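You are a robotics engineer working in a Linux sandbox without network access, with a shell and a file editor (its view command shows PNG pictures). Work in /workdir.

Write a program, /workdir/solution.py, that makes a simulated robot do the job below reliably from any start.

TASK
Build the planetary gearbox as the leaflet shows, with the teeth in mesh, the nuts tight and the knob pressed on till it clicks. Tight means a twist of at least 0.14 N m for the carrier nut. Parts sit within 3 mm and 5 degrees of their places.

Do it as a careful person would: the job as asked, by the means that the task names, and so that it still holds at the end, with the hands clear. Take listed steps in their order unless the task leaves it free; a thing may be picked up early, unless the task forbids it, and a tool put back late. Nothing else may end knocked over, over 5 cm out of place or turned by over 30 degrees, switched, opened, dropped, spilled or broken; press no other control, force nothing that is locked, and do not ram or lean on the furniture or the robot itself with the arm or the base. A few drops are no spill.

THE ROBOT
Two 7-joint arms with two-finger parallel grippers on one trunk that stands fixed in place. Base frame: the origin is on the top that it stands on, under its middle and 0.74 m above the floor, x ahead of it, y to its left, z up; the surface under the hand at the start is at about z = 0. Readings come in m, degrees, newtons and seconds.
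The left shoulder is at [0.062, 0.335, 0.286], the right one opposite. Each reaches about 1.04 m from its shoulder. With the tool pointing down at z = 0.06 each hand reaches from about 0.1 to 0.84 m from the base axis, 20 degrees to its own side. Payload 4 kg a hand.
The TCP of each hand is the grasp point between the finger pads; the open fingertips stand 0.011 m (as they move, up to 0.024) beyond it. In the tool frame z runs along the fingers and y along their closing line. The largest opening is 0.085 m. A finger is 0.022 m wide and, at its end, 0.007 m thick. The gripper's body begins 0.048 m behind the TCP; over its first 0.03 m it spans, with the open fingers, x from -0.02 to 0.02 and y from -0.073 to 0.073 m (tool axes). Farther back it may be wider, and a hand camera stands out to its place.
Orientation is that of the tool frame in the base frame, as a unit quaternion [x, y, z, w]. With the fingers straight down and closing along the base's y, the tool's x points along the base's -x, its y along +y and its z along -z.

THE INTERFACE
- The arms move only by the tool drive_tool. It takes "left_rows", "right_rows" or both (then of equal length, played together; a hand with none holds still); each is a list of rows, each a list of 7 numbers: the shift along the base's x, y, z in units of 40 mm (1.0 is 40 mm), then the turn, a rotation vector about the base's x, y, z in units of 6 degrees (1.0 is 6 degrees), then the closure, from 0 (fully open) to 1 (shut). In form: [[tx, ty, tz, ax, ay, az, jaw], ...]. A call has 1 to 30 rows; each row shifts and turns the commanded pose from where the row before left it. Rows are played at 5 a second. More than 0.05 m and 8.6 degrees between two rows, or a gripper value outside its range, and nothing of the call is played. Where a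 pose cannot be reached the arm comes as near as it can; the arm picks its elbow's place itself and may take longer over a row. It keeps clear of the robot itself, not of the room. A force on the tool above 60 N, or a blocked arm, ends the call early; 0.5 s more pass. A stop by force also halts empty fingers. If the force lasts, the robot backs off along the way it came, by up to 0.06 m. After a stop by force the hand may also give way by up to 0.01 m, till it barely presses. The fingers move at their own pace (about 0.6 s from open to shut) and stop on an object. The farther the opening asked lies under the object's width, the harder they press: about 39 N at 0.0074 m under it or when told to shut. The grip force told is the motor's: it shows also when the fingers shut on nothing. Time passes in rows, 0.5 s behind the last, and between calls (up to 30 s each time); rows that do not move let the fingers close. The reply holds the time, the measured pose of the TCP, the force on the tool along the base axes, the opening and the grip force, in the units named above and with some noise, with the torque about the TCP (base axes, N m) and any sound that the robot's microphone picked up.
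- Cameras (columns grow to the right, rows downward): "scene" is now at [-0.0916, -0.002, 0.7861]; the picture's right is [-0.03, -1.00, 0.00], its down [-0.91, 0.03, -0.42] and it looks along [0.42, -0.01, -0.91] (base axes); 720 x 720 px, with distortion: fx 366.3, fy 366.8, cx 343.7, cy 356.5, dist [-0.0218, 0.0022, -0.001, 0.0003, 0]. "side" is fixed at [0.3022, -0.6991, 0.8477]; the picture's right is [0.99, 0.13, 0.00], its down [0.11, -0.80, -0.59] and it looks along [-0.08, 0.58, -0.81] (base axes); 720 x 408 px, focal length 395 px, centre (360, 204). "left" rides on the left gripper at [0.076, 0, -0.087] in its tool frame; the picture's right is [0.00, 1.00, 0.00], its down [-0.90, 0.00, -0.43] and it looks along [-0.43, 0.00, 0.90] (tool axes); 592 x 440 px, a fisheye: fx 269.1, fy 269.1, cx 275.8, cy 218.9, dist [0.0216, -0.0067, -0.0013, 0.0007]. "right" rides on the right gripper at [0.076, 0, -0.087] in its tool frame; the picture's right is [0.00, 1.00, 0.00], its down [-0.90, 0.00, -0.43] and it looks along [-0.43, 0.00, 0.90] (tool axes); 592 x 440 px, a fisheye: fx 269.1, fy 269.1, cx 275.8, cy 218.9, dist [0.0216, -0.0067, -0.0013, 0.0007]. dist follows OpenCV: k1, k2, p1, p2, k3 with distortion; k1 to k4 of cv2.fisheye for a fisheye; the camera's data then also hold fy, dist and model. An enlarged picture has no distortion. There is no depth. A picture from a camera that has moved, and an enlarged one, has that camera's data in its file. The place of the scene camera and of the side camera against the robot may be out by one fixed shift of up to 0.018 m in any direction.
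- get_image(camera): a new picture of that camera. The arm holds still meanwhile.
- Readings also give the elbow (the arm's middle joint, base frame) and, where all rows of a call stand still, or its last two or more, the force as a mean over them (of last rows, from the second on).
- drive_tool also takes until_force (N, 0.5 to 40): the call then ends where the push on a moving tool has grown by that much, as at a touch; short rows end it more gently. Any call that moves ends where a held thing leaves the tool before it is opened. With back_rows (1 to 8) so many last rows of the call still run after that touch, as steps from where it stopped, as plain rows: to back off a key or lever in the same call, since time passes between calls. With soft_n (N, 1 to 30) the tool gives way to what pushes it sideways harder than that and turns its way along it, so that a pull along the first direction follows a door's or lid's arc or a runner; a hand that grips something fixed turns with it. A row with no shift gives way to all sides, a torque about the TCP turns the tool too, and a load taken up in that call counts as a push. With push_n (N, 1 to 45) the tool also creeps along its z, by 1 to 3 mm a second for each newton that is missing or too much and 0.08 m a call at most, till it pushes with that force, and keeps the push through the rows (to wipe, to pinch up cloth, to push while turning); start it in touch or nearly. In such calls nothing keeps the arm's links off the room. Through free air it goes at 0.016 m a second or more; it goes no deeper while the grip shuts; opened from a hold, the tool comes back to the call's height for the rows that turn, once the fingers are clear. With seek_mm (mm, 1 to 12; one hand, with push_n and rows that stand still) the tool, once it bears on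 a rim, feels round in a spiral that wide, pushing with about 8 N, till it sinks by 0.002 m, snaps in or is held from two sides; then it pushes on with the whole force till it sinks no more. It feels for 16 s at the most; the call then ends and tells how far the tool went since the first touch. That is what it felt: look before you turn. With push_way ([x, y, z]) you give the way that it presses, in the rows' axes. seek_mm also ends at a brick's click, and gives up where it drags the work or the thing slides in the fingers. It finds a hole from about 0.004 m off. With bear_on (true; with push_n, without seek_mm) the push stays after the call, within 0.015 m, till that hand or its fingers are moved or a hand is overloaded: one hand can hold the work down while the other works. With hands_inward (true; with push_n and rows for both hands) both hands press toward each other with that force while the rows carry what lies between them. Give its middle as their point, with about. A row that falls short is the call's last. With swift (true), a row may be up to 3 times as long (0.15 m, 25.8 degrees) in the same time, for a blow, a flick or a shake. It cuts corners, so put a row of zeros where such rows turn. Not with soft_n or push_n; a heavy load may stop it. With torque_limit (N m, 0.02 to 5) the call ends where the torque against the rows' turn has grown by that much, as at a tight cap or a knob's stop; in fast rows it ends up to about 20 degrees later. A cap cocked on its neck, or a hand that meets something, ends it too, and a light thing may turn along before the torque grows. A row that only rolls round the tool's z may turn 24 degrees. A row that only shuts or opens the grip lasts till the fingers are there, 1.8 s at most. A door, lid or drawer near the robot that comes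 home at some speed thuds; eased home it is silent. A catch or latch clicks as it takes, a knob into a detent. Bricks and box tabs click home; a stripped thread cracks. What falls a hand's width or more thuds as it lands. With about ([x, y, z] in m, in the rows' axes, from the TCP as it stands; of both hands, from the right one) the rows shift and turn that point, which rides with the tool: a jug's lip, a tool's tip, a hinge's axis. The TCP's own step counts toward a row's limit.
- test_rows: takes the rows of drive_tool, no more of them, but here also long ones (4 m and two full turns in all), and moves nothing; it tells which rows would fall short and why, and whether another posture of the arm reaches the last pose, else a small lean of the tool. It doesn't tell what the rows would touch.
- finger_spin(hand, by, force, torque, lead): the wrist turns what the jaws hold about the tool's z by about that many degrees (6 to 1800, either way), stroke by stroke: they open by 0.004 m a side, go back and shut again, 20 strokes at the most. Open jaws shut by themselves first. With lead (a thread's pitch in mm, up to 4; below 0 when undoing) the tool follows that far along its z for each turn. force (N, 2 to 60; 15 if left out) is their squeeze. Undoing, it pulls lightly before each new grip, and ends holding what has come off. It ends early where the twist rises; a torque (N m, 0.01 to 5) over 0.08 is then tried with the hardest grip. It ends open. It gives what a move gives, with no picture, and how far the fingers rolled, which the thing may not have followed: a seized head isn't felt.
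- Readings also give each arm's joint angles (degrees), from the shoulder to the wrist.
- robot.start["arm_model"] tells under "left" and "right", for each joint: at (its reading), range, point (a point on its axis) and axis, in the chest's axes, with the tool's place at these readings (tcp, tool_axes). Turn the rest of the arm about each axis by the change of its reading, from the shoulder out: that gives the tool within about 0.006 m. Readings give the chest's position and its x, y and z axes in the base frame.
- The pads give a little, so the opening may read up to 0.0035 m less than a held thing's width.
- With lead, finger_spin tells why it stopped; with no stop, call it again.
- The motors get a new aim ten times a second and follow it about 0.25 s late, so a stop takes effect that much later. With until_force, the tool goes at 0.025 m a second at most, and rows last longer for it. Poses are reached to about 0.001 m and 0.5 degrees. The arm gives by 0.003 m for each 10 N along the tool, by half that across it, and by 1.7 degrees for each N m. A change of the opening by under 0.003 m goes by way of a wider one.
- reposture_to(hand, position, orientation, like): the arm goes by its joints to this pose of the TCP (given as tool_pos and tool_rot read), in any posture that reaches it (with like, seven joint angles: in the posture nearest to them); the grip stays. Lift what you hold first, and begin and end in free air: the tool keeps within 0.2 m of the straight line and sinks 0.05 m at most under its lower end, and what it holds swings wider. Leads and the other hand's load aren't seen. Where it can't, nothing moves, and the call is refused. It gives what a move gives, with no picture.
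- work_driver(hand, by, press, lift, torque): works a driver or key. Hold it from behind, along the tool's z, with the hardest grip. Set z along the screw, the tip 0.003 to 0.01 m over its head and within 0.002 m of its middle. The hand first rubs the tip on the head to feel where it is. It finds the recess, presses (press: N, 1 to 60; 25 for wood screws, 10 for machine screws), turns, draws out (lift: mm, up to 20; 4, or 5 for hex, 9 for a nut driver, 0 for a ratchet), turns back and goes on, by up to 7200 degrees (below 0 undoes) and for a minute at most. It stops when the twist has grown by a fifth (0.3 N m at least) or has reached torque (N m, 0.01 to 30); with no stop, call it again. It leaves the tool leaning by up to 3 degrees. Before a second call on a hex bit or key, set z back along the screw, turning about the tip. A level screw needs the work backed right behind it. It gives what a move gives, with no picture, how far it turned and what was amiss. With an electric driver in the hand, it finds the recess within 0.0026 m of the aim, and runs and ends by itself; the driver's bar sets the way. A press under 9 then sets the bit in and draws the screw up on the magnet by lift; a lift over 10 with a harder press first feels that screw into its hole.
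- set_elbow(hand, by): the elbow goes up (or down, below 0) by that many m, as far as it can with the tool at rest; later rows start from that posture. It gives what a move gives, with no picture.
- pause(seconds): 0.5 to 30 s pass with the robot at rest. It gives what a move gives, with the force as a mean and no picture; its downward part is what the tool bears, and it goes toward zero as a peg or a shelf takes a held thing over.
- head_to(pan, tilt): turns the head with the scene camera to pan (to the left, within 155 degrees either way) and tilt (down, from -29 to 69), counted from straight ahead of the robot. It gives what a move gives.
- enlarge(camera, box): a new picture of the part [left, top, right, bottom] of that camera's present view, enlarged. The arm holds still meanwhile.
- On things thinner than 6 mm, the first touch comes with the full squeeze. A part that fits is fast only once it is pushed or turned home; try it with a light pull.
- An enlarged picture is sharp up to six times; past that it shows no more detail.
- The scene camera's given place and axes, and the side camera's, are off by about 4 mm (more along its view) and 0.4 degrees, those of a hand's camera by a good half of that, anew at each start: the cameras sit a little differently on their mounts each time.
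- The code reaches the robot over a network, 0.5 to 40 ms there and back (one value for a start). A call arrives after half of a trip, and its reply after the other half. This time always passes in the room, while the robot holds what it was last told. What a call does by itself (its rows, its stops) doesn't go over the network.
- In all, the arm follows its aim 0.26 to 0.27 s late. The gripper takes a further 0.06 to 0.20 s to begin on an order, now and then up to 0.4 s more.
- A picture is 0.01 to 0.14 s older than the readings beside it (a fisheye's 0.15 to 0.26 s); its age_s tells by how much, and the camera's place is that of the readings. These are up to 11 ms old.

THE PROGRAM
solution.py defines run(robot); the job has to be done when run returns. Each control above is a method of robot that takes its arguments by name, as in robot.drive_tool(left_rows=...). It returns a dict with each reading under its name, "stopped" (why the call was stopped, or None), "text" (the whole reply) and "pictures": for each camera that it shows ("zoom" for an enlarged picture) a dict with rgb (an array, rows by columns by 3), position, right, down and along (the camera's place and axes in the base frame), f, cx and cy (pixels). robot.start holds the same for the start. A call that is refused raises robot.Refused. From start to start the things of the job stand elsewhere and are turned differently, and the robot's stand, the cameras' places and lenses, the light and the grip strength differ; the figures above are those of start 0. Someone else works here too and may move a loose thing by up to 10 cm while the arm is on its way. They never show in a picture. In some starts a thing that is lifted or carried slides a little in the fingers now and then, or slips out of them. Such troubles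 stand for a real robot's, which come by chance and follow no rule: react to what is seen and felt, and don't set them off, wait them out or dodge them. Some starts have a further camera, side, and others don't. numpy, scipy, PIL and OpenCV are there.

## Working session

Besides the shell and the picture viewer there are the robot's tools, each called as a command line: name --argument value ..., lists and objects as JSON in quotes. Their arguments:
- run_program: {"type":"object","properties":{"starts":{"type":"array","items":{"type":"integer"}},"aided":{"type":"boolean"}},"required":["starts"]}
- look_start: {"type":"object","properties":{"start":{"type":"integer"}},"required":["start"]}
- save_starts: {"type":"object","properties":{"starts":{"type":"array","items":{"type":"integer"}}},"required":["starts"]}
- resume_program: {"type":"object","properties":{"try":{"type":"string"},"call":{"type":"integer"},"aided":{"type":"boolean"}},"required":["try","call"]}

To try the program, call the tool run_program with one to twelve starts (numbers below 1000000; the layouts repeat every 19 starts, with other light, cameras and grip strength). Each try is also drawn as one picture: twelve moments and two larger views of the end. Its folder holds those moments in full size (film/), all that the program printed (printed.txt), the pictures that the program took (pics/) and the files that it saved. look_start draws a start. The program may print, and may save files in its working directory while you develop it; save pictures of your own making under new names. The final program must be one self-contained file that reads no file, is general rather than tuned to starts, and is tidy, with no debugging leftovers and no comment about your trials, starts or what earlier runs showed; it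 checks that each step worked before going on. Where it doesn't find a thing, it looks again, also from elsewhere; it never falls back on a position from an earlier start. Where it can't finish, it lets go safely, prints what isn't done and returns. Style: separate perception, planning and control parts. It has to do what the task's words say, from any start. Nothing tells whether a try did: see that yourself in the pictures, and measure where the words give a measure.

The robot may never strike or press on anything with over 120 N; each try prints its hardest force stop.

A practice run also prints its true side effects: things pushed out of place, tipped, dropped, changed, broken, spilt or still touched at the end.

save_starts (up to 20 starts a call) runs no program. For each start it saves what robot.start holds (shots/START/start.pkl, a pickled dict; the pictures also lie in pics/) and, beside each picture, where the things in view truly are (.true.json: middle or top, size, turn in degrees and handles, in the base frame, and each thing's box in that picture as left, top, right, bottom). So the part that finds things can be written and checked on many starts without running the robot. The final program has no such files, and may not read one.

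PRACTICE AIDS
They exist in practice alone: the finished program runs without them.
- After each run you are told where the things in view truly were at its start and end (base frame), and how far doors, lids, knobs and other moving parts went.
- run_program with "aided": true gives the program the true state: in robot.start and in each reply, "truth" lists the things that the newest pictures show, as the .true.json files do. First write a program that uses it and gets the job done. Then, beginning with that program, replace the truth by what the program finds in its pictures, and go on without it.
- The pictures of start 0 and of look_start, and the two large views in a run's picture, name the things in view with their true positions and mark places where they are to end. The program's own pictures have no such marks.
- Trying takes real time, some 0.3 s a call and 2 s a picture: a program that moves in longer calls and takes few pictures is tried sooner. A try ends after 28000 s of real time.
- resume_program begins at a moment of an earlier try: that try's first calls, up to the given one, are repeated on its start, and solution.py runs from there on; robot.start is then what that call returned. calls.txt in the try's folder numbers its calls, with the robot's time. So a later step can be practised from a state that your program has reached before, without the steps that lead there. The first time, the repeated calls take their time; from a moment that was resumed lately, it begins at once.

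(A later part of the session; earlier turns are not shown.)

View /workdir/runs/037_start216/film.png

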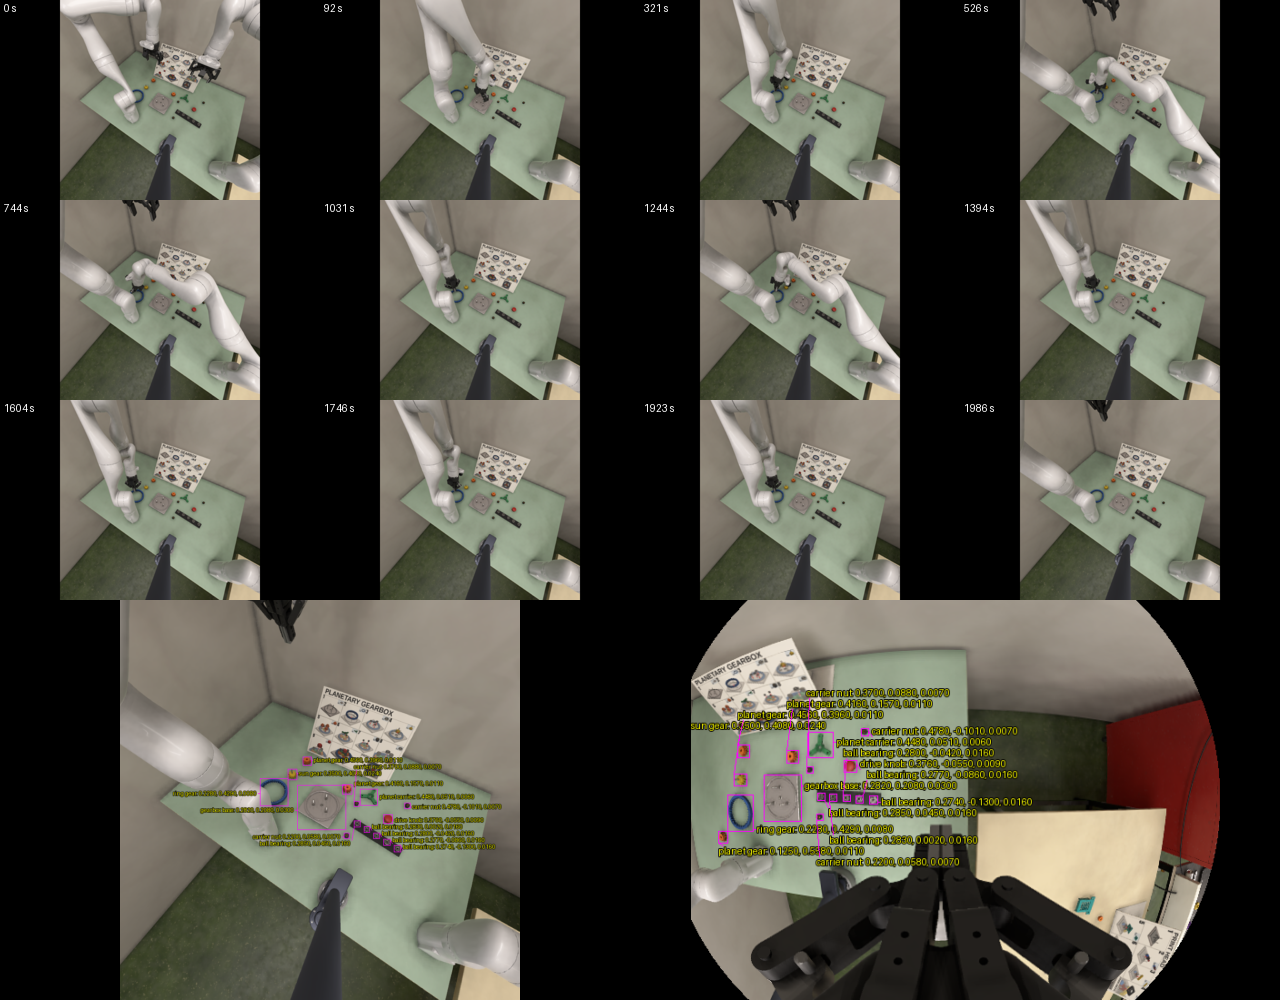

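View /workdir/runs/037_start213/film.png

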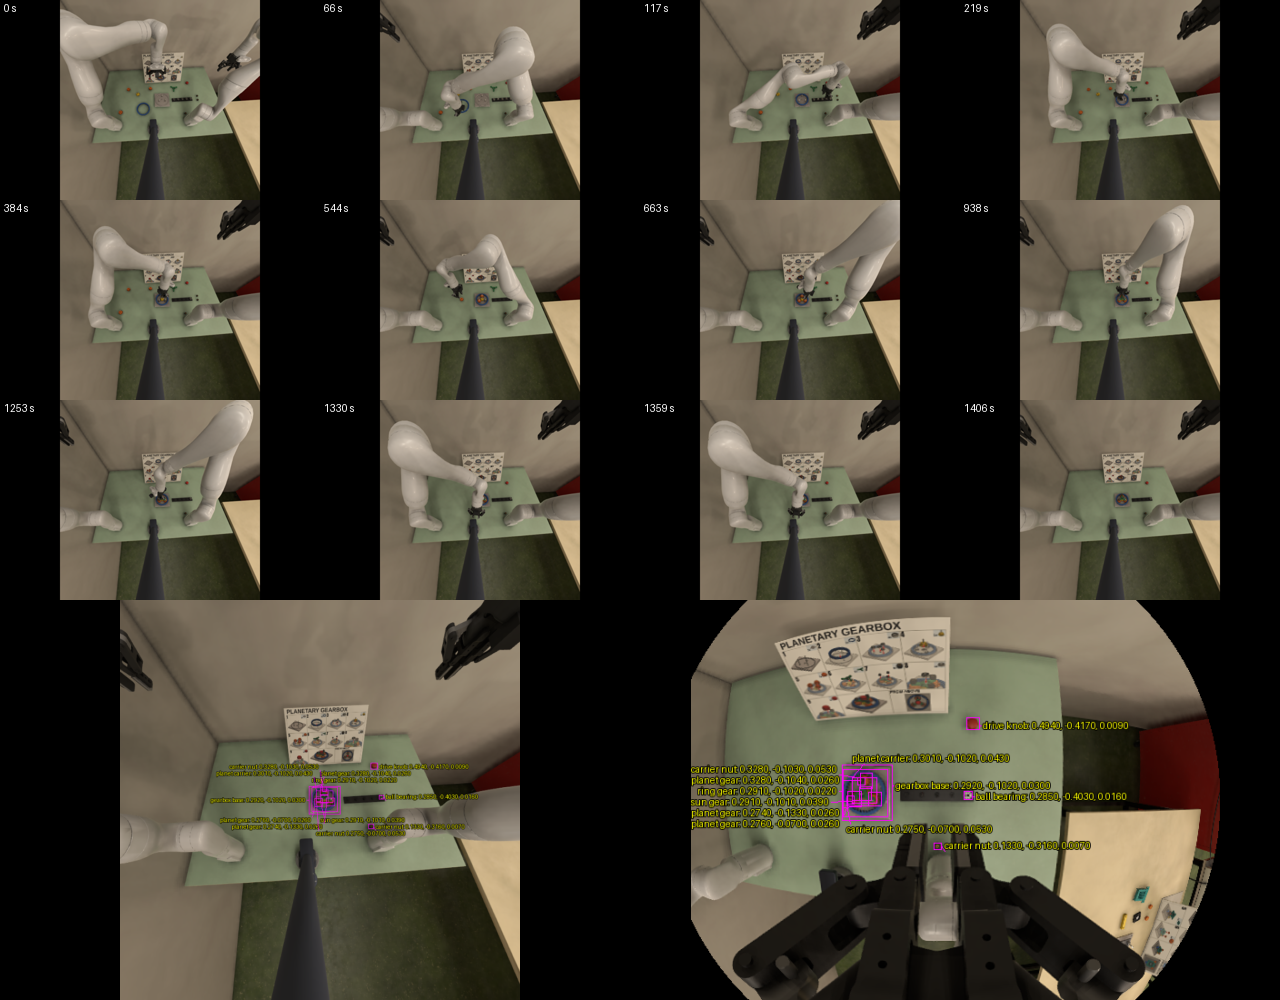

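```bash
cd /workdir; sed -n 20,130p runs/037_start216/calls.txt | awk '{printf "%s:%s ", $1, $4}'; echo; ls dev; sed -n 305,316p src/c_plan.py
```

```text
20:reposture_to 21:reposture_to 22:reposture_to 23:pause 24:enlarge 25:reposture_to 26:pause 27:enlarge 28:reposture_to 29:pause 30:enlarge 31:drive_tool 32:reposture_to 33:pause 34:enlarge 35:pause 36:get_image 37:reposture_to 38:reposture_to 39:reposture_to 40:pause 41:enlarge 42:reposture_to 43:pause 44:enlarge 45:reposture_to 46:pause 47:enlarge 48:drive_tool 49:reposture_to 50:drive_tool 51:drive_tool 52:drive_tool 53:pause 54:get_image 55:drive_tool 56:reposture_to 57:pause 58:enlarge 59:reposture_to 60:pause 61:enlarge 62:reposture_to 63:pause 64:enlarge 65:drive_tool 66:reposture_to 67:reposture_to 68:reposture_to 69:drive_tool 70:drive_tool 71:drive_tool 72:pause 73:get_image 74:drive_tool 75:reposture_to 76:reposture_to 77:reposture_to 78:pause 79:enlarge 80:reposture_to 81:pause 82:enlarge 83:reposture_to 84:pause 85:enlarge 86:drive_tool 87:reposture_to 88:drive_tool 89:drive_tool 90:drive_tool 91:pause 92:get_image 93:drive_tool 94:reposture_to 95:pause 96:enlarge 97:reposture_to 98:pause 99:enlarge 100:reposture_to 101:pause 102:enlarge 103:drive_tool 104:reposture_to 105:drive_tool 106:drive_tool 107:drive_tool 108:pause 109:get_image 110:drive_tool 111:reposture_to 112:pause 113:enlarge 114:reposture_to 115:pause 116:enlarge 117:reposture_to 118:pause 119:enlarge 120:drive_tool 121:reposture_to 122:reposture_to 123:reposture_to 124:drive_tool 125:drive_tool 126:drive_tool 127:pause 128:get_image 129:drive_tool 130:reposture_to 
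build.sh
cap.py
csheet.py
ctx.sh
drop.py
dsheet.py
e1.py
e10.py
e11.py
e12.py
e2.py
e3.py
e4.py
e5.py
e6.py
e7.py
e8.py
e9.py
ed.py
first.py
inject.py
ins.py
k0.py
ld.py
lib0.py
sheet.py
sol.py
spins.py
start0.pkl
t0.py
t_cover.py
t_edge.py
t_edge2.py
t_false.py
t_fine.py
t_fit.py
t_map.py
t_nut.py
t_pit.py
t_plan.py
t_pose.py
t_rough.py
t_seat.py
t_start.py
t_survey.py
trace.py
v0.py
x_settle.py
        """
        kinematics = self.arms[side].kinematics
        upper, fore, hand = kinematics.spheres(postures, extra)
        arm = np.concatenate([upper[:, 2:], fore, hand], 1)
        own = hand[:, :, None, :3] - upper[:, None, :7, :3]
        own = (np.linalg.norm(own, axis=-1) - hand[:, :, None, 3] - upper[:, None, :7, 3]).min((1, 2))
        robot = np.minimum(gap(arm, np.vstack([POST, self.other(side).kinematics.body(other_posture)])),
                           np.minimum(gap(hand, kinematics.column), own))
        walls, leaflet = self.scene.room.gaps(arm)
        table = (hand[:, :len(HAND), 2] - HAND[:, 3]).min(1)
        joints = np.minimum(postures - EASY_JOINTS[:, 0], EASY_JOINTS[:, 1] - postures).min(1)
        things = gap_to_solids(hand[:, :checked], solids)
```

```bash
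cd /workdir; cat src/d_control.py; sed -n 150,333p src/a_kit.py
```

```text
# ======================================================================
# Control: one arm
# ======================================================================

ROW_SHIFT, ROW_TURN, ROWS_A_CALL = 0.04, 6.0, 30
GIVE = 0.2 * MM                       # of the arm and the pads, across the tool, for each newton


class Link:
    """The robot's controls, with the newest readings."""

    def __init__(self, robot):
        self.robot, self.reading = robot, dict(robot.start)
        self.clicks = 0

    def call(self, control, **arguments):
        try:
            reply = getattr(self.robot, control)(**arguments)
        except self.robot.Refused as refusal:
            raise Setback(f'{control} was refused: {refusal}') from None
        self.reading.update(reply)
        self.clicks += any(line.startswith('heard') and ('snap' in line or 'click' in line)
                           for line in reply['text'].splitlines())
        return reply


class Arm:
    """An arm with its gripper. Positions are those that its camera's pictures agree with."""

    def __init__(self, link, side):
        self.link, self.side = link, side
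        self.kinematics = Kinematics(link.reading['arm_model'][side], link.reading['chest position'])
        self.bias = np.zeros(3)
        self.opening = self.width
        self.parked = False
        self.rest_aim()

    def read(self, name):
        return np.array(self.link.reading[f'{self.side}_{name}'], float)

    @property
    def position(self):
        return self.read('tool_pos') + self.bias

    @property
    def axes(self):
        return Rotation.from_quat(self.read('tool_rot')).as_matrix()

    @property
    def posture(self):
        return self.read('joint angles')

    @property
    def width(self):
        return float(self.read('grip_width'))

    def rest_aim(self):
        """Takes the measured pose for the commanded one, as the robot does after a stop."""
        self.aim, self.aim_axes = self.read('tool_pos'), self.axes

    def agree_with(self, view):
        """Removes the offset between the pose readings and a picture of this hand's camera."""
        self.bias = view.given_origin - view.given_axes @ CAMERA_AXES.T @ CAMERA_MOUNT - self.read('tool_pos')

    def play(self, shifts, turns=0.0, **options):
        """Plays rows of shifts and of turns about one axis. Tells whether a touch ended them."""
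        turns = np.broadcast_to(turns, shifts.shape)
        closure = np.full(len(shifts), np.clip(1 - self.opening / FULL_OPENING, 0, 1))
        rows = np.column_stack([shifts / ROW_SHIFT, turns / ROW_TURN, closure]).tolist()
        start, shift = self.aim, shifts.sum(0)
        self.aim = start + shift
        self.aim_axes = Rotation.from_rotvec(turns.sum(0), degrees=True).as_matrix() @ self.aim_axes
        self.parked &= not shifts.any()
        for first in range(0, len(rows), ROWS_A_CALL):
            reply = self.link.call('drive_tool', **{f'{self.side}_rows': rows[first:first + ROWS_A_CALL]}, **options)
            if 'as much as was asked' in (reply['stopped'] or ''):
                self.aim = start + shift * ((self.read('tool_pos') - start) @ shift) / (shift @ shift)
                return True
            if reply['stopped'] or 'out of reach' in reply['text']:
                self.rest_aim()
                raise Setback(f"the {self.side} arm stopped: {reply['stopped'] or 'out of reach'}")
        return False

    def shift(self, shift, turn=np.zeros(3), pace=0.02):
        """Moves gently by a shift and a turn, at most by pace in a row."""
        count = 1 + int(np.ceil(1.6 * max(np.linalg.norm(shift) / pace, np.linalg.norm(turn) / 5)))
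        shares = np.sin(np.pi * (np.arange(count) + 0.5) / count)[:, None]
        self.play(shift * shares / shares.sum(), turn * shares / shares.sum())

    def jiggle(self, shift, radius, twist):
        """Makes a shift, circles round its end and twists to and fro."""
        t = np.linspace(0, 1, 25)[:, None]
        path = np.minimum(8 * t, 1) * shift + radius * (1 - (2 * t - 1)**4) * unit(720 * t[:, 0])
        self.play(np.diff(path, axis=0), np.diff(twist * np.sin(2 * np.pi * t), axis=0) * UP)

    def move(self, position, axes=None, pace=0.02):
        turn = np.zeros(3) if axes is None else rotation_between(self.aim_axes, axes)
        self.shift(position - self.bias - self.aim, turn, pace)

    def rise(self, height, pace=0.015):
        """Lifts the TCP straight up to a height."""
        if height > self.position[2] + MM:
            self.shift((height - self.bias[2] - self.aim[2]) * UP, pace=pace)

    def feel_down(self, height, force, pace=2 * MM):
        """Lowers the TCP toward a height. Tells whether it touched something on the way."""
        drop = self.bias[2] + self.aim[2] - height
        count = int(np.ceil(drop / pace))
        return drop > 0.1 * MM and self.play(np.tile(-drop / count * UP, (count, 1)), until_force=force)

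    def drag(self, shift, force):
        """Makes a level shift while it presses down."""
        count = int(np.ceil(np.linalg.norm(shift) / (1.5 * MM)))
        self.play(np.tile(shift / count, (count, 1)), push_n=force, push_way=[0, 0, -1])
        self.rest_aim()

    def force(self):
        """The mean force on the tool at rest."""
        self.play(np.zeros((4, 3)))
        return self.read('mean force')

    def set_opening(self, opening):
        self.opening = float(np.clip(opening, 0, FULL_OPENING))
        self.play(np.zeros((3, 3)))

    def holds(self, grasp):
        if grasp.rough:
            return self.width > self.opening + 4 * MM
        return self.opening < grasp.width and abs(self.width - grasp.width) < 3.8 * MM

    def take_posture(self, posture):
        position, axes = (pose[0] for pose in self.kinematics.forward(posture[None])[:2])
        reply = self.link.call('reposture_to', hand=self.side, position=position.tolist(), like=posture.tolist(),
                               orientation=Rotation.from_matrix(axes).as_quat().tolist())
        self.aim, self.aim_axes, self.parked = position, axes, False
        if reply['stopped'] or np.linalg.norm(self.read('tool_pos') - position) > 0.01:
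            self.rest_aim()
            raise Setback(f"the {self.side} arm stopped: {reply['stopped'] or 'short of its aim'}")

    def screw(self, angle, lead, torque):
        """Turns what lies between the fingers. Gives the twist that ended the turn, or 0."""
        reply = self.link.call('finger_spin', hand=self.side, by=angle, lead=lead, torque=torque)
        self.opening = self.width
        self.rest_aim()
        stopped = reply['stopped'] or ''
        if 'rose to the torque' in reply['text']:
            return torque
        if twist := re.search(r'about (\d+\.\d+) N m', stopped):
            return float(twist[1])
        if stopped:
            raise Setback(f'the fingers could not turn: {stopped}')
        return 0


# ======================================================================
# Control: looking
# ======================================================================

class Eyes:
    """Takes pictures with the head's camera and those of the hands."""

    def __init__(self, link, arms):
        self.link, self.arms = link, arms
        self.cameras = {name: Camera() for name in ('scene', *arms)}
        self.lenses = {}

    def overview(self, name):
        self.link.call('pause', seconds=0.5)
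        picture = self.link.call('get_image', camera=name)['pictures'][name]
        self.lenses[name] = picture
        spheres = np.vstack([POST] + [arm.kinematics.body(arm.posture) for arm in self.arms.values()])
        return Overview(View(picture, self.cameras[name]), spheres)

    def close_up(self, arm, solids, margin):
        """An enlarged picture of these upright cylinders by a hand's camera."""
        self.link.call('pause', seconds=0.5)
        lens, camera = self.lenses[arm.side], self.cameras[arm.side]
        right, down, along = (arm.axes @ CAMERA_AXES).T
        position = arm.position + arm.axes @ CAMERA_MOUNT
        now = View({**lens, 'position': position, 'right': right, 'down': down, 'along': along}, camera)
        pixels = now.project(on_circles(solids + [0, 0, margin, 0], 12)[0])
        size = np.array(lens['rgb'].shape[1::-1])
        first, last = np.clip(pixels.min(0), 0, size - 40), np.clip(pixels.max(0) + 1, 40, size)
        box = [int(value) for value in (*first, *np.maximum(last, first + 40))]
        view = View(self.link.call('enlarge', camera=arm.side, box=box)['pictures']['zoom'], camera)
        arm.agree_with(view)
        return view

    @property
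    def radius(self):
        return (np.hypot(self.solids[:, 0], self.solids[:, 1]) + self.solids[:, 2]).max()

    @cached_property
    def bulk(self):
        """Points that fill it."""
        line = np.arange(-70, 70.1)
        points = lattice(line, line, np.arange(49.0))
        return points[np.any([tube.contains(points) for tube in self.tubes], 0)] * MM

    def unrest(self, cosine):
        """How bad it is to let go of it at a lean: it should fall upright, or else be laid on its side."""
        lean = np.degrees(np.arccos(np.clip(abs(cosine) if self.reversible else cosine, -1, 1)))
        return np.where(lean < 52, np.maximum(lean / 10, lean / 3 - 9), 10 + abs(lean - self.side) / 2)

    def drop(self, cosine):
        """How far its lowest point is under its middle, by the cosine of its lean."""
        sine = np.sqrt(np.maximum(1 - cosine**2, 0))
        return np.max([(self.middle - z * MM) * cosine + (tube.radius + np.hypot(*tube.at) / 2) * MM * sine
                       for tube in self.tubes for z in (tube.bottom, tube.top)], 0)


RING = Part('ring gear', 1, 'blue',
            rims=circles((0, 0, 65.75, 14.5), (0, 0, 57.5, 15)),
            under=NOTHING,
            paint=circles((0, 0, 62, 15)),
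            solids=circles(*around(58.5, 7.5, 15, 40)),
            tubes=(Tube(66, 0, 15, bore=53),),
            middle=7.5 * MM, handles=at_spokes(36, 58.5, 14.8, [9], (0, 180)),
            width=14.8 * MM, tips=6 * MM, offset=58.5 * MM, reversible=True)
BEARING = Part('bearing', 5, 'dark',
               rims=circles((0, 0, 6.29, 7), (0, 0, 9.07, 7)),
               under=circles((0, 0, 6.29, 0), (0, 0, 9.07, 0)),
               paint=circles((0, 0, 7.7, 7)),
               solids=circles((0, 0, 11, 7)),
               tubes=(Tube(11, 0.1, 6.9, coloured=False), Tube(9.1, 0, 0, bore=6.3), Tube(9.1, 7, 7, bore=6.3)),
               middle=3.5 * MM, handles=across(22, 4.5, 6, 7) + by_faces(7, 5),
               width=22 * MM, tips=2 * MM, reversible=True)
SUN = Part('sun gear', 1, 'yellow',
           rims=circles((0, 0, 13.45, 22), (0, 0, 2.55, 48)),
           under=circles((0, 0, 11.3, 0)),
           paint=circles((0, 0, 11.5, 22), (0, 0, 9, 22)),
           solids=circles((0, 0, 20.5, 11), (0, 0, 14, 22), (0, 0, 4, 48)),
           tubes=(Tube(19, 0, 11), Tube(14, 11, 22), Tube(4, 22, 48, coloured=False)),
           middle=6 * MM, handles=across(40, 6) + across(28, 18) + across(8, 38),
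           width=28 * MM, tips=13.5 * MM, side=113)
PLANET = Part('planet gear', 3, 'orange',
              rims=circles((0, 0, 13.66, 22), (0, 0, 5.07, 22), (0, 0, 4.5, 21.2)),
              under=circles((0, 0, 11.3, 0)),
              paint=circles((0, 0, 12, 22), (0, 0, 7, 22)),
              solids=circles((0, 0, 20.5, 11), (0, 0, 14, 22)),
              tubes=(Tube(19, 0, 11), Tube(14, 11, 22)),
              middle=6 * MM, handles=across(40, 6) + across(28, 17, 19.5) + by_faces(22, 7),
              width=28 * MM, tips=14.5 * MM, twist=14, side=124.5)
CARRIER = Part('carrier', 1, 'green',
               rims=circles((0, 0, 14.9, 10.4), (0, 0, 11.9, 11), (0, 0, 11.25, 9.4), *around(36, 2.8, 7)),
               under=NOTHING,
               paint=circles((0, 0, 13.4, 11), *around(36, 5.5, 7), *around(23, 4, 7)),
               solids=circles((0, 0, 15, 11), *around(22, 8, 7), *around(36, 8.3, 7)),
               tubes=(Tube(15, 0, 11), *[Tube(8.5, 0, 7, at=row[:2]) for row in around(23, 0, 0) + around(36, 0, 0)]),
               middle=3.5 * MM, handles=(at_spokes(3, 14.6, 59.5, [4.5], (0, 180))
                                         + at_spokes(3, 35, 16.6, [4.5], (-105, -90, -75, 75, 90, 105))),
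               width=59.5 * MM, tips=1.5 * MM, offset=14.6 * MM, period=120, twist=1.2)
NUT = Part('nut', 3, 'dark',
           rims=circles((0, 0, 4.3, 14), (0, 0, 2.67, 14)),
           under=circles((0, 0, 6.6, 0), (0, 0, 3.4, 0)),
           paint=circles((0, 0, 5.5, 14), (0, 0, 8, 14)),
           solids=circles((0, 0, 10, 14.4)),
           tubes=(Tube(7, 0, 4.5), Tube(9.7, 4.5, 14), Tube(4.3, 14.2, 14.2, bore=2.7, coloured=False)),
           middle=9.5 * MM, handles=across(19.5, 7, 11.5) + by_faces(14, 3),
           width=19.5 * MM, tips=6.5 * MM)
KNOB = Part('knob', 1, 'red',
            rims=circles((0, 0, 15.85, 15.5), (0, 0, 12.9, 17.7)),
            under=circles((0, 0, 4.2, 0)),
            paint=circles((0, 0, 14, 17), (0, 0, 8, 18)),
            solids=circles((0, 0, 18, 11), (0, 0, 16, 18)),
            tubes=(Tube(17.5, 0, 12), Tube(15.5, 12, 17.5)),
            middle=6 * MM, handles=across(35, 6) + across(32, 13) + by_faces(18, 8),
            width=32 * MM, tips=10 * MM)
PARTS = (RING, BEARING, SUN, PLANET, CARRIER, NUT, KNOB)

BASE_SOLIDS = circles(*[(x, y, 11, 14) for x in np.linspace(-67, 67, 11) for y in np.linspace(-67, 67, 11)],
                      *around(68.7, 2.5, 18, 90), (0, 0, 4, 22), *around(36, 4, 39), *around(36, 2.6, 60))
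RACK_SOLIDS = circles(*[(x, 0, 22, 6) for x in np.linspace(-92, 92, 11)],
                      *[(x, 0, 6, 21) for x in np.arange(-2, 3) * 44])


@dataclass(frozen=True, eq=False)
class Seat:
    """Where a part belongs on the base. Heights are those of its foot."""
    name: str
    part: Part
    pin: object           # the pin's angle on the base, or None for the middle
    entry: float          # where it meets the top of what it goes onto
    release: float        # how far the fingers can guide it
    height: float         # where it ends
    lines: tuple          # headings of the closing line, from the pin's, that keep the fingers clear

    def foot(self, base, height):
        offset = np.zeros(3) if self.pin is None else PIN_CIRCLE * unit(base.yaw + self.pin)
        return base.foot + offset + height * UP

    def thing(self, base, height=None):
        """The part as it stands here in the end, or at another height."""
        return Thing(self.part, self.foot(base, height or self.height), base.yaw, True)

    def holds(self, thing, base, proud=None):
        """Whether a part is on this seat, and at most so far over its final height."""
        proud = proud or (2.6 if self.part.offset else 1.6) * MM
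        return level_distance(thing.foot, self.foot(base, 0)) < 1.6 * MM and thing.foot[2] < self.height + proud


def on_pins(name, part, entry, release, height):
    return [Seat(f'{name} on pin {k + 1}', part, pin, entry * MM, release * MM, height * MM, (90,))
            for k, pin in enumerate(PIN_ANGLES)]


def in_middle(name, part, entry, release, height, line=90):
    return [Seat(name, part, None, entry * MM, release * MM, height * MM, tuple(line + pin for pin in PIN_ANGLES))]


LEAFLET = (in_middle('ring gear in the rim', RING, 18, 14, 14, line=60)
           + in_middle('bearing on the stub', BEARING, 22, 15.5, 15)
           + on_pins('bearing', BEARING, 60, 28.5, 15)
           + in_middle('sun gear on its bearing', SUN, 22, 15.5, 15)
           + on_pins('planet gear', PLANET, 60, 15.5, 15)
           + in_middle('carrier on the pins', CARRIER, 60, 39.5, 39, line=0)
           + on_pins('nut', NUT, 60, 51.5, 46)
           + in_middle('bearing in the carrier', BEARING, 63, 49, 44.5)
           + in_middle('knob on the shaft', KNOB, 63, 52, 52))


@dataclass(eq=False)
class Thing:
    """Something seen on the table: a part, the base or the rack."""
    kind: object                  # a Part, 'base' or 'rack'
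    foot: np.ndarray
    yaw: float = 0.0
    exact: bool = False           # measured close up
    lean: np.ndarray = field(default_factory=lambda: np.eye(3))
    doubt: int = 0                # grows when it isn't found where it should be
    unsure: bool = False          # it may have tipped over

    @classmethod
    def posed(cls, part, foot, axes):
        lean = leaning(axes[:, 2])
        return cls(part, foot, float(heading_of(lean.T @ axes[:, 0])), True, lean)

    @property
    def axes(self):
        return self.lean @ spin(UP, np.float64(self.yaw))

    @property
    def tipped(self):
        return bool(self.lean[2, 2] < np.cos(np.radians(1)))

    @property
    def footing(self):
        """The point under a part's middle, level with its lowest one."""
        return self.place(self.kind.middle * UP) - self.kind.drop(self.lean[2, 2]) * UP if self.tipped else self.foot

    def agrees_with(self, other):
        """Whether both are measured, and have the same middle and the same axis."""
        apart = np.linalg.norm(self.place(self.kind.middle * UP) - other.place(self.kind.middle * UP))
        parallel = abs(self.axes[:, 2] @ other.axes[:, 2]) > np.cos(np.radians(15))
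        return self.exact and other.exact and apart < 2.5 * MM and parallel

    def place(self, points):
        """Points of its own frame in the base frame."""
        return self.foot + points @ self.axes.T

    def solids(self):
        """Its bulk as upright cylinders (x, y, radius, top)."""
        if self.kind is CARRIER and not self.exact:
            own = circles((0, 0, 45, 11))
        elif isinstance(self.kind, Part):
            own = self.kind.solids
        else:
            own = BASE_SOLIDS if self.kind == 'base' else RACK_SOLIDS
        own = np.vstack([own, own * [1, 1, 1, 0]]) if self.tipped else own
        tops = self.place(own[:, [0, 1, 3]])
        return np.column_stack([tops[:, :2], own[:, 2], tops[:, 2] + own[:, 2] * np.linalg.norm(self.lean[:2, 2])])
```

save_starts --starts '[213,216]'

```text
shots/213: start.pkl, pics/000_scene.true.json, pics/000_right.true.json, pics/000_left.true.json, pics/000_side.true.json
shots/216: start.pkl, pics/000_scene.true.json, pics/000_right.true.json, pics/000_left.true.json, pics/000_side.true.json
```

```bash
cd /workdir; cat dev/t_plan.py; cat dev/ld.py; cat dev/csheet.py; cat runs/037_start216/pics/008_left.json | head -c 900; echo; head -22 runs/037_start216/calls.txt | awk '{printf "%s:%s ", $1, $4}'; ls runs/037_start213/pics | tail -26 | grep png; grep -n "^class \|^def \|    def " src/b_vision.py
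```

```text
from t_survey import *
class FA:
    def __init__(s, side, K, q): s.side, s.kinematics, s.posture, s.parked = side, K, np.array(q), False
def world(n):
    r=pickle.load(open(f'/workdir/shots/{n}/start.pkl','rb')); K,S=spheres(r['arm_model'],r); T=truth_of(n)
    sc=Scene(); sc.room=read_room([Overview(View(r['pictures'][c],Camera()),S) for c in ('scene','left','right')],np.array([k.foot for k in K.values()]))
    for t in T:
        k=NAMES[t['name']]; f=np.array([*t['centre'][:2],t['foot_top_z'][0]])
        if k=='base': sc.base=Thing(k,f,t['yaw']+90,True)
        else: sc.loose.append(Thing(k,f,t['yaw']+90))
    b=sc.lying(BEARING); sc.rack=Thing('rack',np.mean([x.foot for x in b],0)*[1,1,0],b[0].yaw-90)
    arms={s:FA(s,K[s],r[s+'_joint angles']) for s in K}
    return sc,arms,Planner(arms,sc)
def dry(n, verbose=True):
    sc,arms,pl=world(n); tot=[0]; out=[]
    def travel(arm,goal,extra):
        r=next(pl.routes(arm.side,goal,extra),None)
        if r is None: out.append('NOROUTE'); arm.posture=goal; return
        if len(r)>1: out.append(f'v{len(r)-1}')
        for q in r: tot[0]+=.7+abs(q-arm.posture).max()/20; arm.posture=q
        arm.parked=False
    def park(arm):
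        if not arm.parked: travel(arm,pl.parking(arm.side),finger_spheres(.085)); arm.parked=True
    def hover(st,foot,load):
        arm=arms[st.side]; park(pl.other(st.side)); q,ok=arm.kinematics.solve(st.position(over(foot,HOVER))[None],st.axes[None]); assert ok[0]
        e=finger_spheres(st.width); travel(arm,q[0],np.vstack([e,st.load()]) if load else e)
    for a in arms.values(): park(a)
    t=time.time()
    for seat in LEAFLET:
        for k in range(3):
            try: thing,g=pl.fetch(sc.lying(seat.part),seat); awk=g.rough
            except Setback as e: out.append(f'FAIL {seat.name} {[np.round(t.foot[:2],2) for t in sc.lying(seat.part)]}'); g=None; break
            out.append(f"| {seat.part.name[:3]} {g.side[0]}{g.cost:.0f}"+(f" t{g.tilt} @{thing.foot[0]:.2f},{thing.foot[1]:.2f}" if awk else '')); hover(g,thing.foot,False); sc.loose.remove(thing)
            if not awk: break
            c,foot,st=pl.spots(g,thing,seat)[0]; hover(st,foot,True); sc.loose.append(st.thing(foot)); out.append(f'->{foot[0]:.2f},{foot[1]:.2f}')
        if g is None: continue
        st=pl.insertions(g.side,seat,(g.sign,))[0]
        if st.cost>3: out.append(f'i{st.cost:.0f}')
        hover(st,seat.foot(sc.base,0),True); sc.built.append(seat)
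    print(n,' '.join(out),f'travel {tot[0]:.0f}s cpu {time.time()-t:.0f}s',flush=True)
if __name__=='__main__':
    for n in map(int,sys.argv[1:]): dry(n)
import pickle, sys, glob
exec(open('/workdir/dev/sol.py').read())
np.set_printoptions(suppress=True, linewidth=200, precision=2)
KINDS = {p.name: p for p in PARTS}
def mkview(v, cam=None):
    pic, err, tab = v
    pic = dict(pic); pic['rgb'] = cv2.imdecode(pic['rgb'], 1)
    if cam is None:
        cam = Camera(); cam.error = err.copy(); cam.table = tab
    return View(pic, cam)
def mkthing(t):
    return t and Thing(KINDS.get(t[0], t[0]), t[1].copy(), t[2], True, t[3])
def load(f): return pickle.load(open(f, 'rb'))
def samples(pattern='/workdir/runs/022_*/arg_*.pkl'):
    for f in sorted(glob.glob(pattern)):
        if f.endswith('base.pkl'): continue
        v, g, span, k, x, *tr = load(f)
        yield f, mkview(v), mkthing(g), span, k, mkthing(x), (tr or [None])[0]
import cv2, numpy as np, sys, glob, os
run = sys.argv[1]; want = list(map(int, sys.argv[2:]))
calls = [int(l.split()[0]) for l in open(f'{run}/calls.txt') if 'enlarge' in l or 'get_image' in l]
pics = sorted((f for f in glob.glob(f'{run}/pics/*.png') if not os.path.basename(f).startswith('000')), key=lambda f: int(os.path.basename(f).split('_')[0]))
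M = dict(zip(calls, pics)); ims = []
for n in want:
    im = cv2.imread(M[n]); s = 400 / max(im.shape[:2]); im = cv2.resize(im, None, fx=s, fy=s, interpolation=cv2.INTER_AREA)
    c = np.zeros((400, 400, 3), np.uint8); c[:im.shape[0], :im.shape[1]] = im; cv2.putText(c, f'{n} {os.path.basename(M[n])}', (5, 20), 0, .6, (0, 255, 255), 2); ims.append(c)
while len(ims) % 4: ims.append(0 * ims[0])
cv2.imwrite('/workdir/pics/s.png', np.vstack([np.hstack(ims[k:k + 4]) for k in range(0, len(ims), 4)]))
{"position": [0.339, 0.3274, 0.7112], "right": [-0.0026, -1.0, -0.0052], "down": [-0.9953, 0.0021, 0.096], "along": [-0.096, 0.0053, -0.9953], "f": 269.1, "cx": 275.8, "cy": 218.9, "fy": 269.1, "dist": [0.0216, -0.0067, -0.0013, 0.0007], "model": "fisheye", "age_s": 0.224}
1:pause 2:get_image 3:reposture_to 4:reposture_to 5:pause 6:get_image 7:pause 8:get_image 9:pause 10:get_image 11:pause 12:get_image 13:reposture_to 14:pause 15:get_image 16:pause 17:get_image 18:pause 19:get_image 20:reposture_to 21:reposture_to 22:reposture_to 570_zoom.png
572_zoom.png
578_scene.png
584_zoom.png
586_scene.png
588_scene.png
590_scene.png
592_scene.png
594_scene.png
596_scene.png
598_scene.png
600_scene.png
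602_scene.png
16:def remap(image, pixels, outside=np.nan):
24:def chroma(log):
28:class Camera:
31:    def __init__(self):
38:class View:
41:    def __init__(self, picture, camera):
47:    def frame(self, error=None):
53:    def origin(self):
56:    def project(self, points, error=None):
76:    def sample(self, image, points, outside=np.nan):
79:    def hidden(self, rays):
85:    def scale(self, point):
90:    def log(self):
94:    def bright(self):
98:    def learn_table_colour(self, points):
108:    def labels(self, log, light):
117:    def mask(self, colour):
127:    def likeness(self, part, near):
148:def disc(radius, step=CELL):
153:def cell_of(point):
158:def hidden_by(spheres, origin):
170:class Overview:
173:    def __init__(self, view, robot_spheres):
191:    def shows(self, thing, margin):
195:    def blobs(self, colour, allowed, gaps=CELL):
203:    def things(self, room):
223:    def specks(self, free):
235:    def oblongs(self, kind, half, colour, free):
244:        def best_of(centres, yaws):
258:    def stands_alone(self, thing):
267:def outline(half_length, half_breadth, count):
274:def bounding_box(points):
280:def circle_centre(points):
285:def camera_shift(origin, seen, known):
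293:    def misfit(shift):
300:def read_room(overviews, shoulders):
324:def longest_line(points, heading):
339:def on_circles(rows, count):
346:class Matcher:
349:    def __init__(self, view, near, blur):
358:    def agreement(self, points, tangents, shifts=0.0):
366:    def edge_score(self, points, normals, shifts):
370:    def part_score(self, thing, shifts, mask):
379:def find_edges(view, image, points, normals, span, falling=False):
394:def refine_part(view, thing, slack, hinge):
403:    def posed(x):
415:        def misfit(x):
418:        def robust(x):
426:def locate_part(view, guess, span, heights=(0,), slack=(0.3 * MM, 0.1, 0.1), hinge=unit(0), turn=0):
447:def locate_on_seat(view, seat, base):
460:def greyness(view):
470:def locate_base(views, guess, spans=(4, 2, 1.5), calibrate=False):
479:    def posed(x):
493:        def misfit(x):
498:        def robust(x):
509:def turn_to_pins(views, base):
522:def cast(part, feet, axes, origin, rays):
542:class Silhouette:
545:    def __init__(self, view, part, middle, reach, known, count=40):
570:    def matcher(self):
573:    def overlap(self, feet, axes):
583:    def rim_score(self, feet, axes):
595:    def fullness(self, points):
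605:def fit_pose(silhouettes, part, middle, lean):
624:def locate_stray(views, part, place, span, known):
642:def settled(thing):
658:class Scene:
661:    def __init__(self):
667:    def things(self):
673:    def solids(self, but=None):
676:    def lying(self, part, unsure=False):
679:    def lacks(self, part):
683:    def seat_of(self, thing):
688:    def add(self, thing):
693:    def update(self, overview):
722:    def move_rack(self, rack):
```

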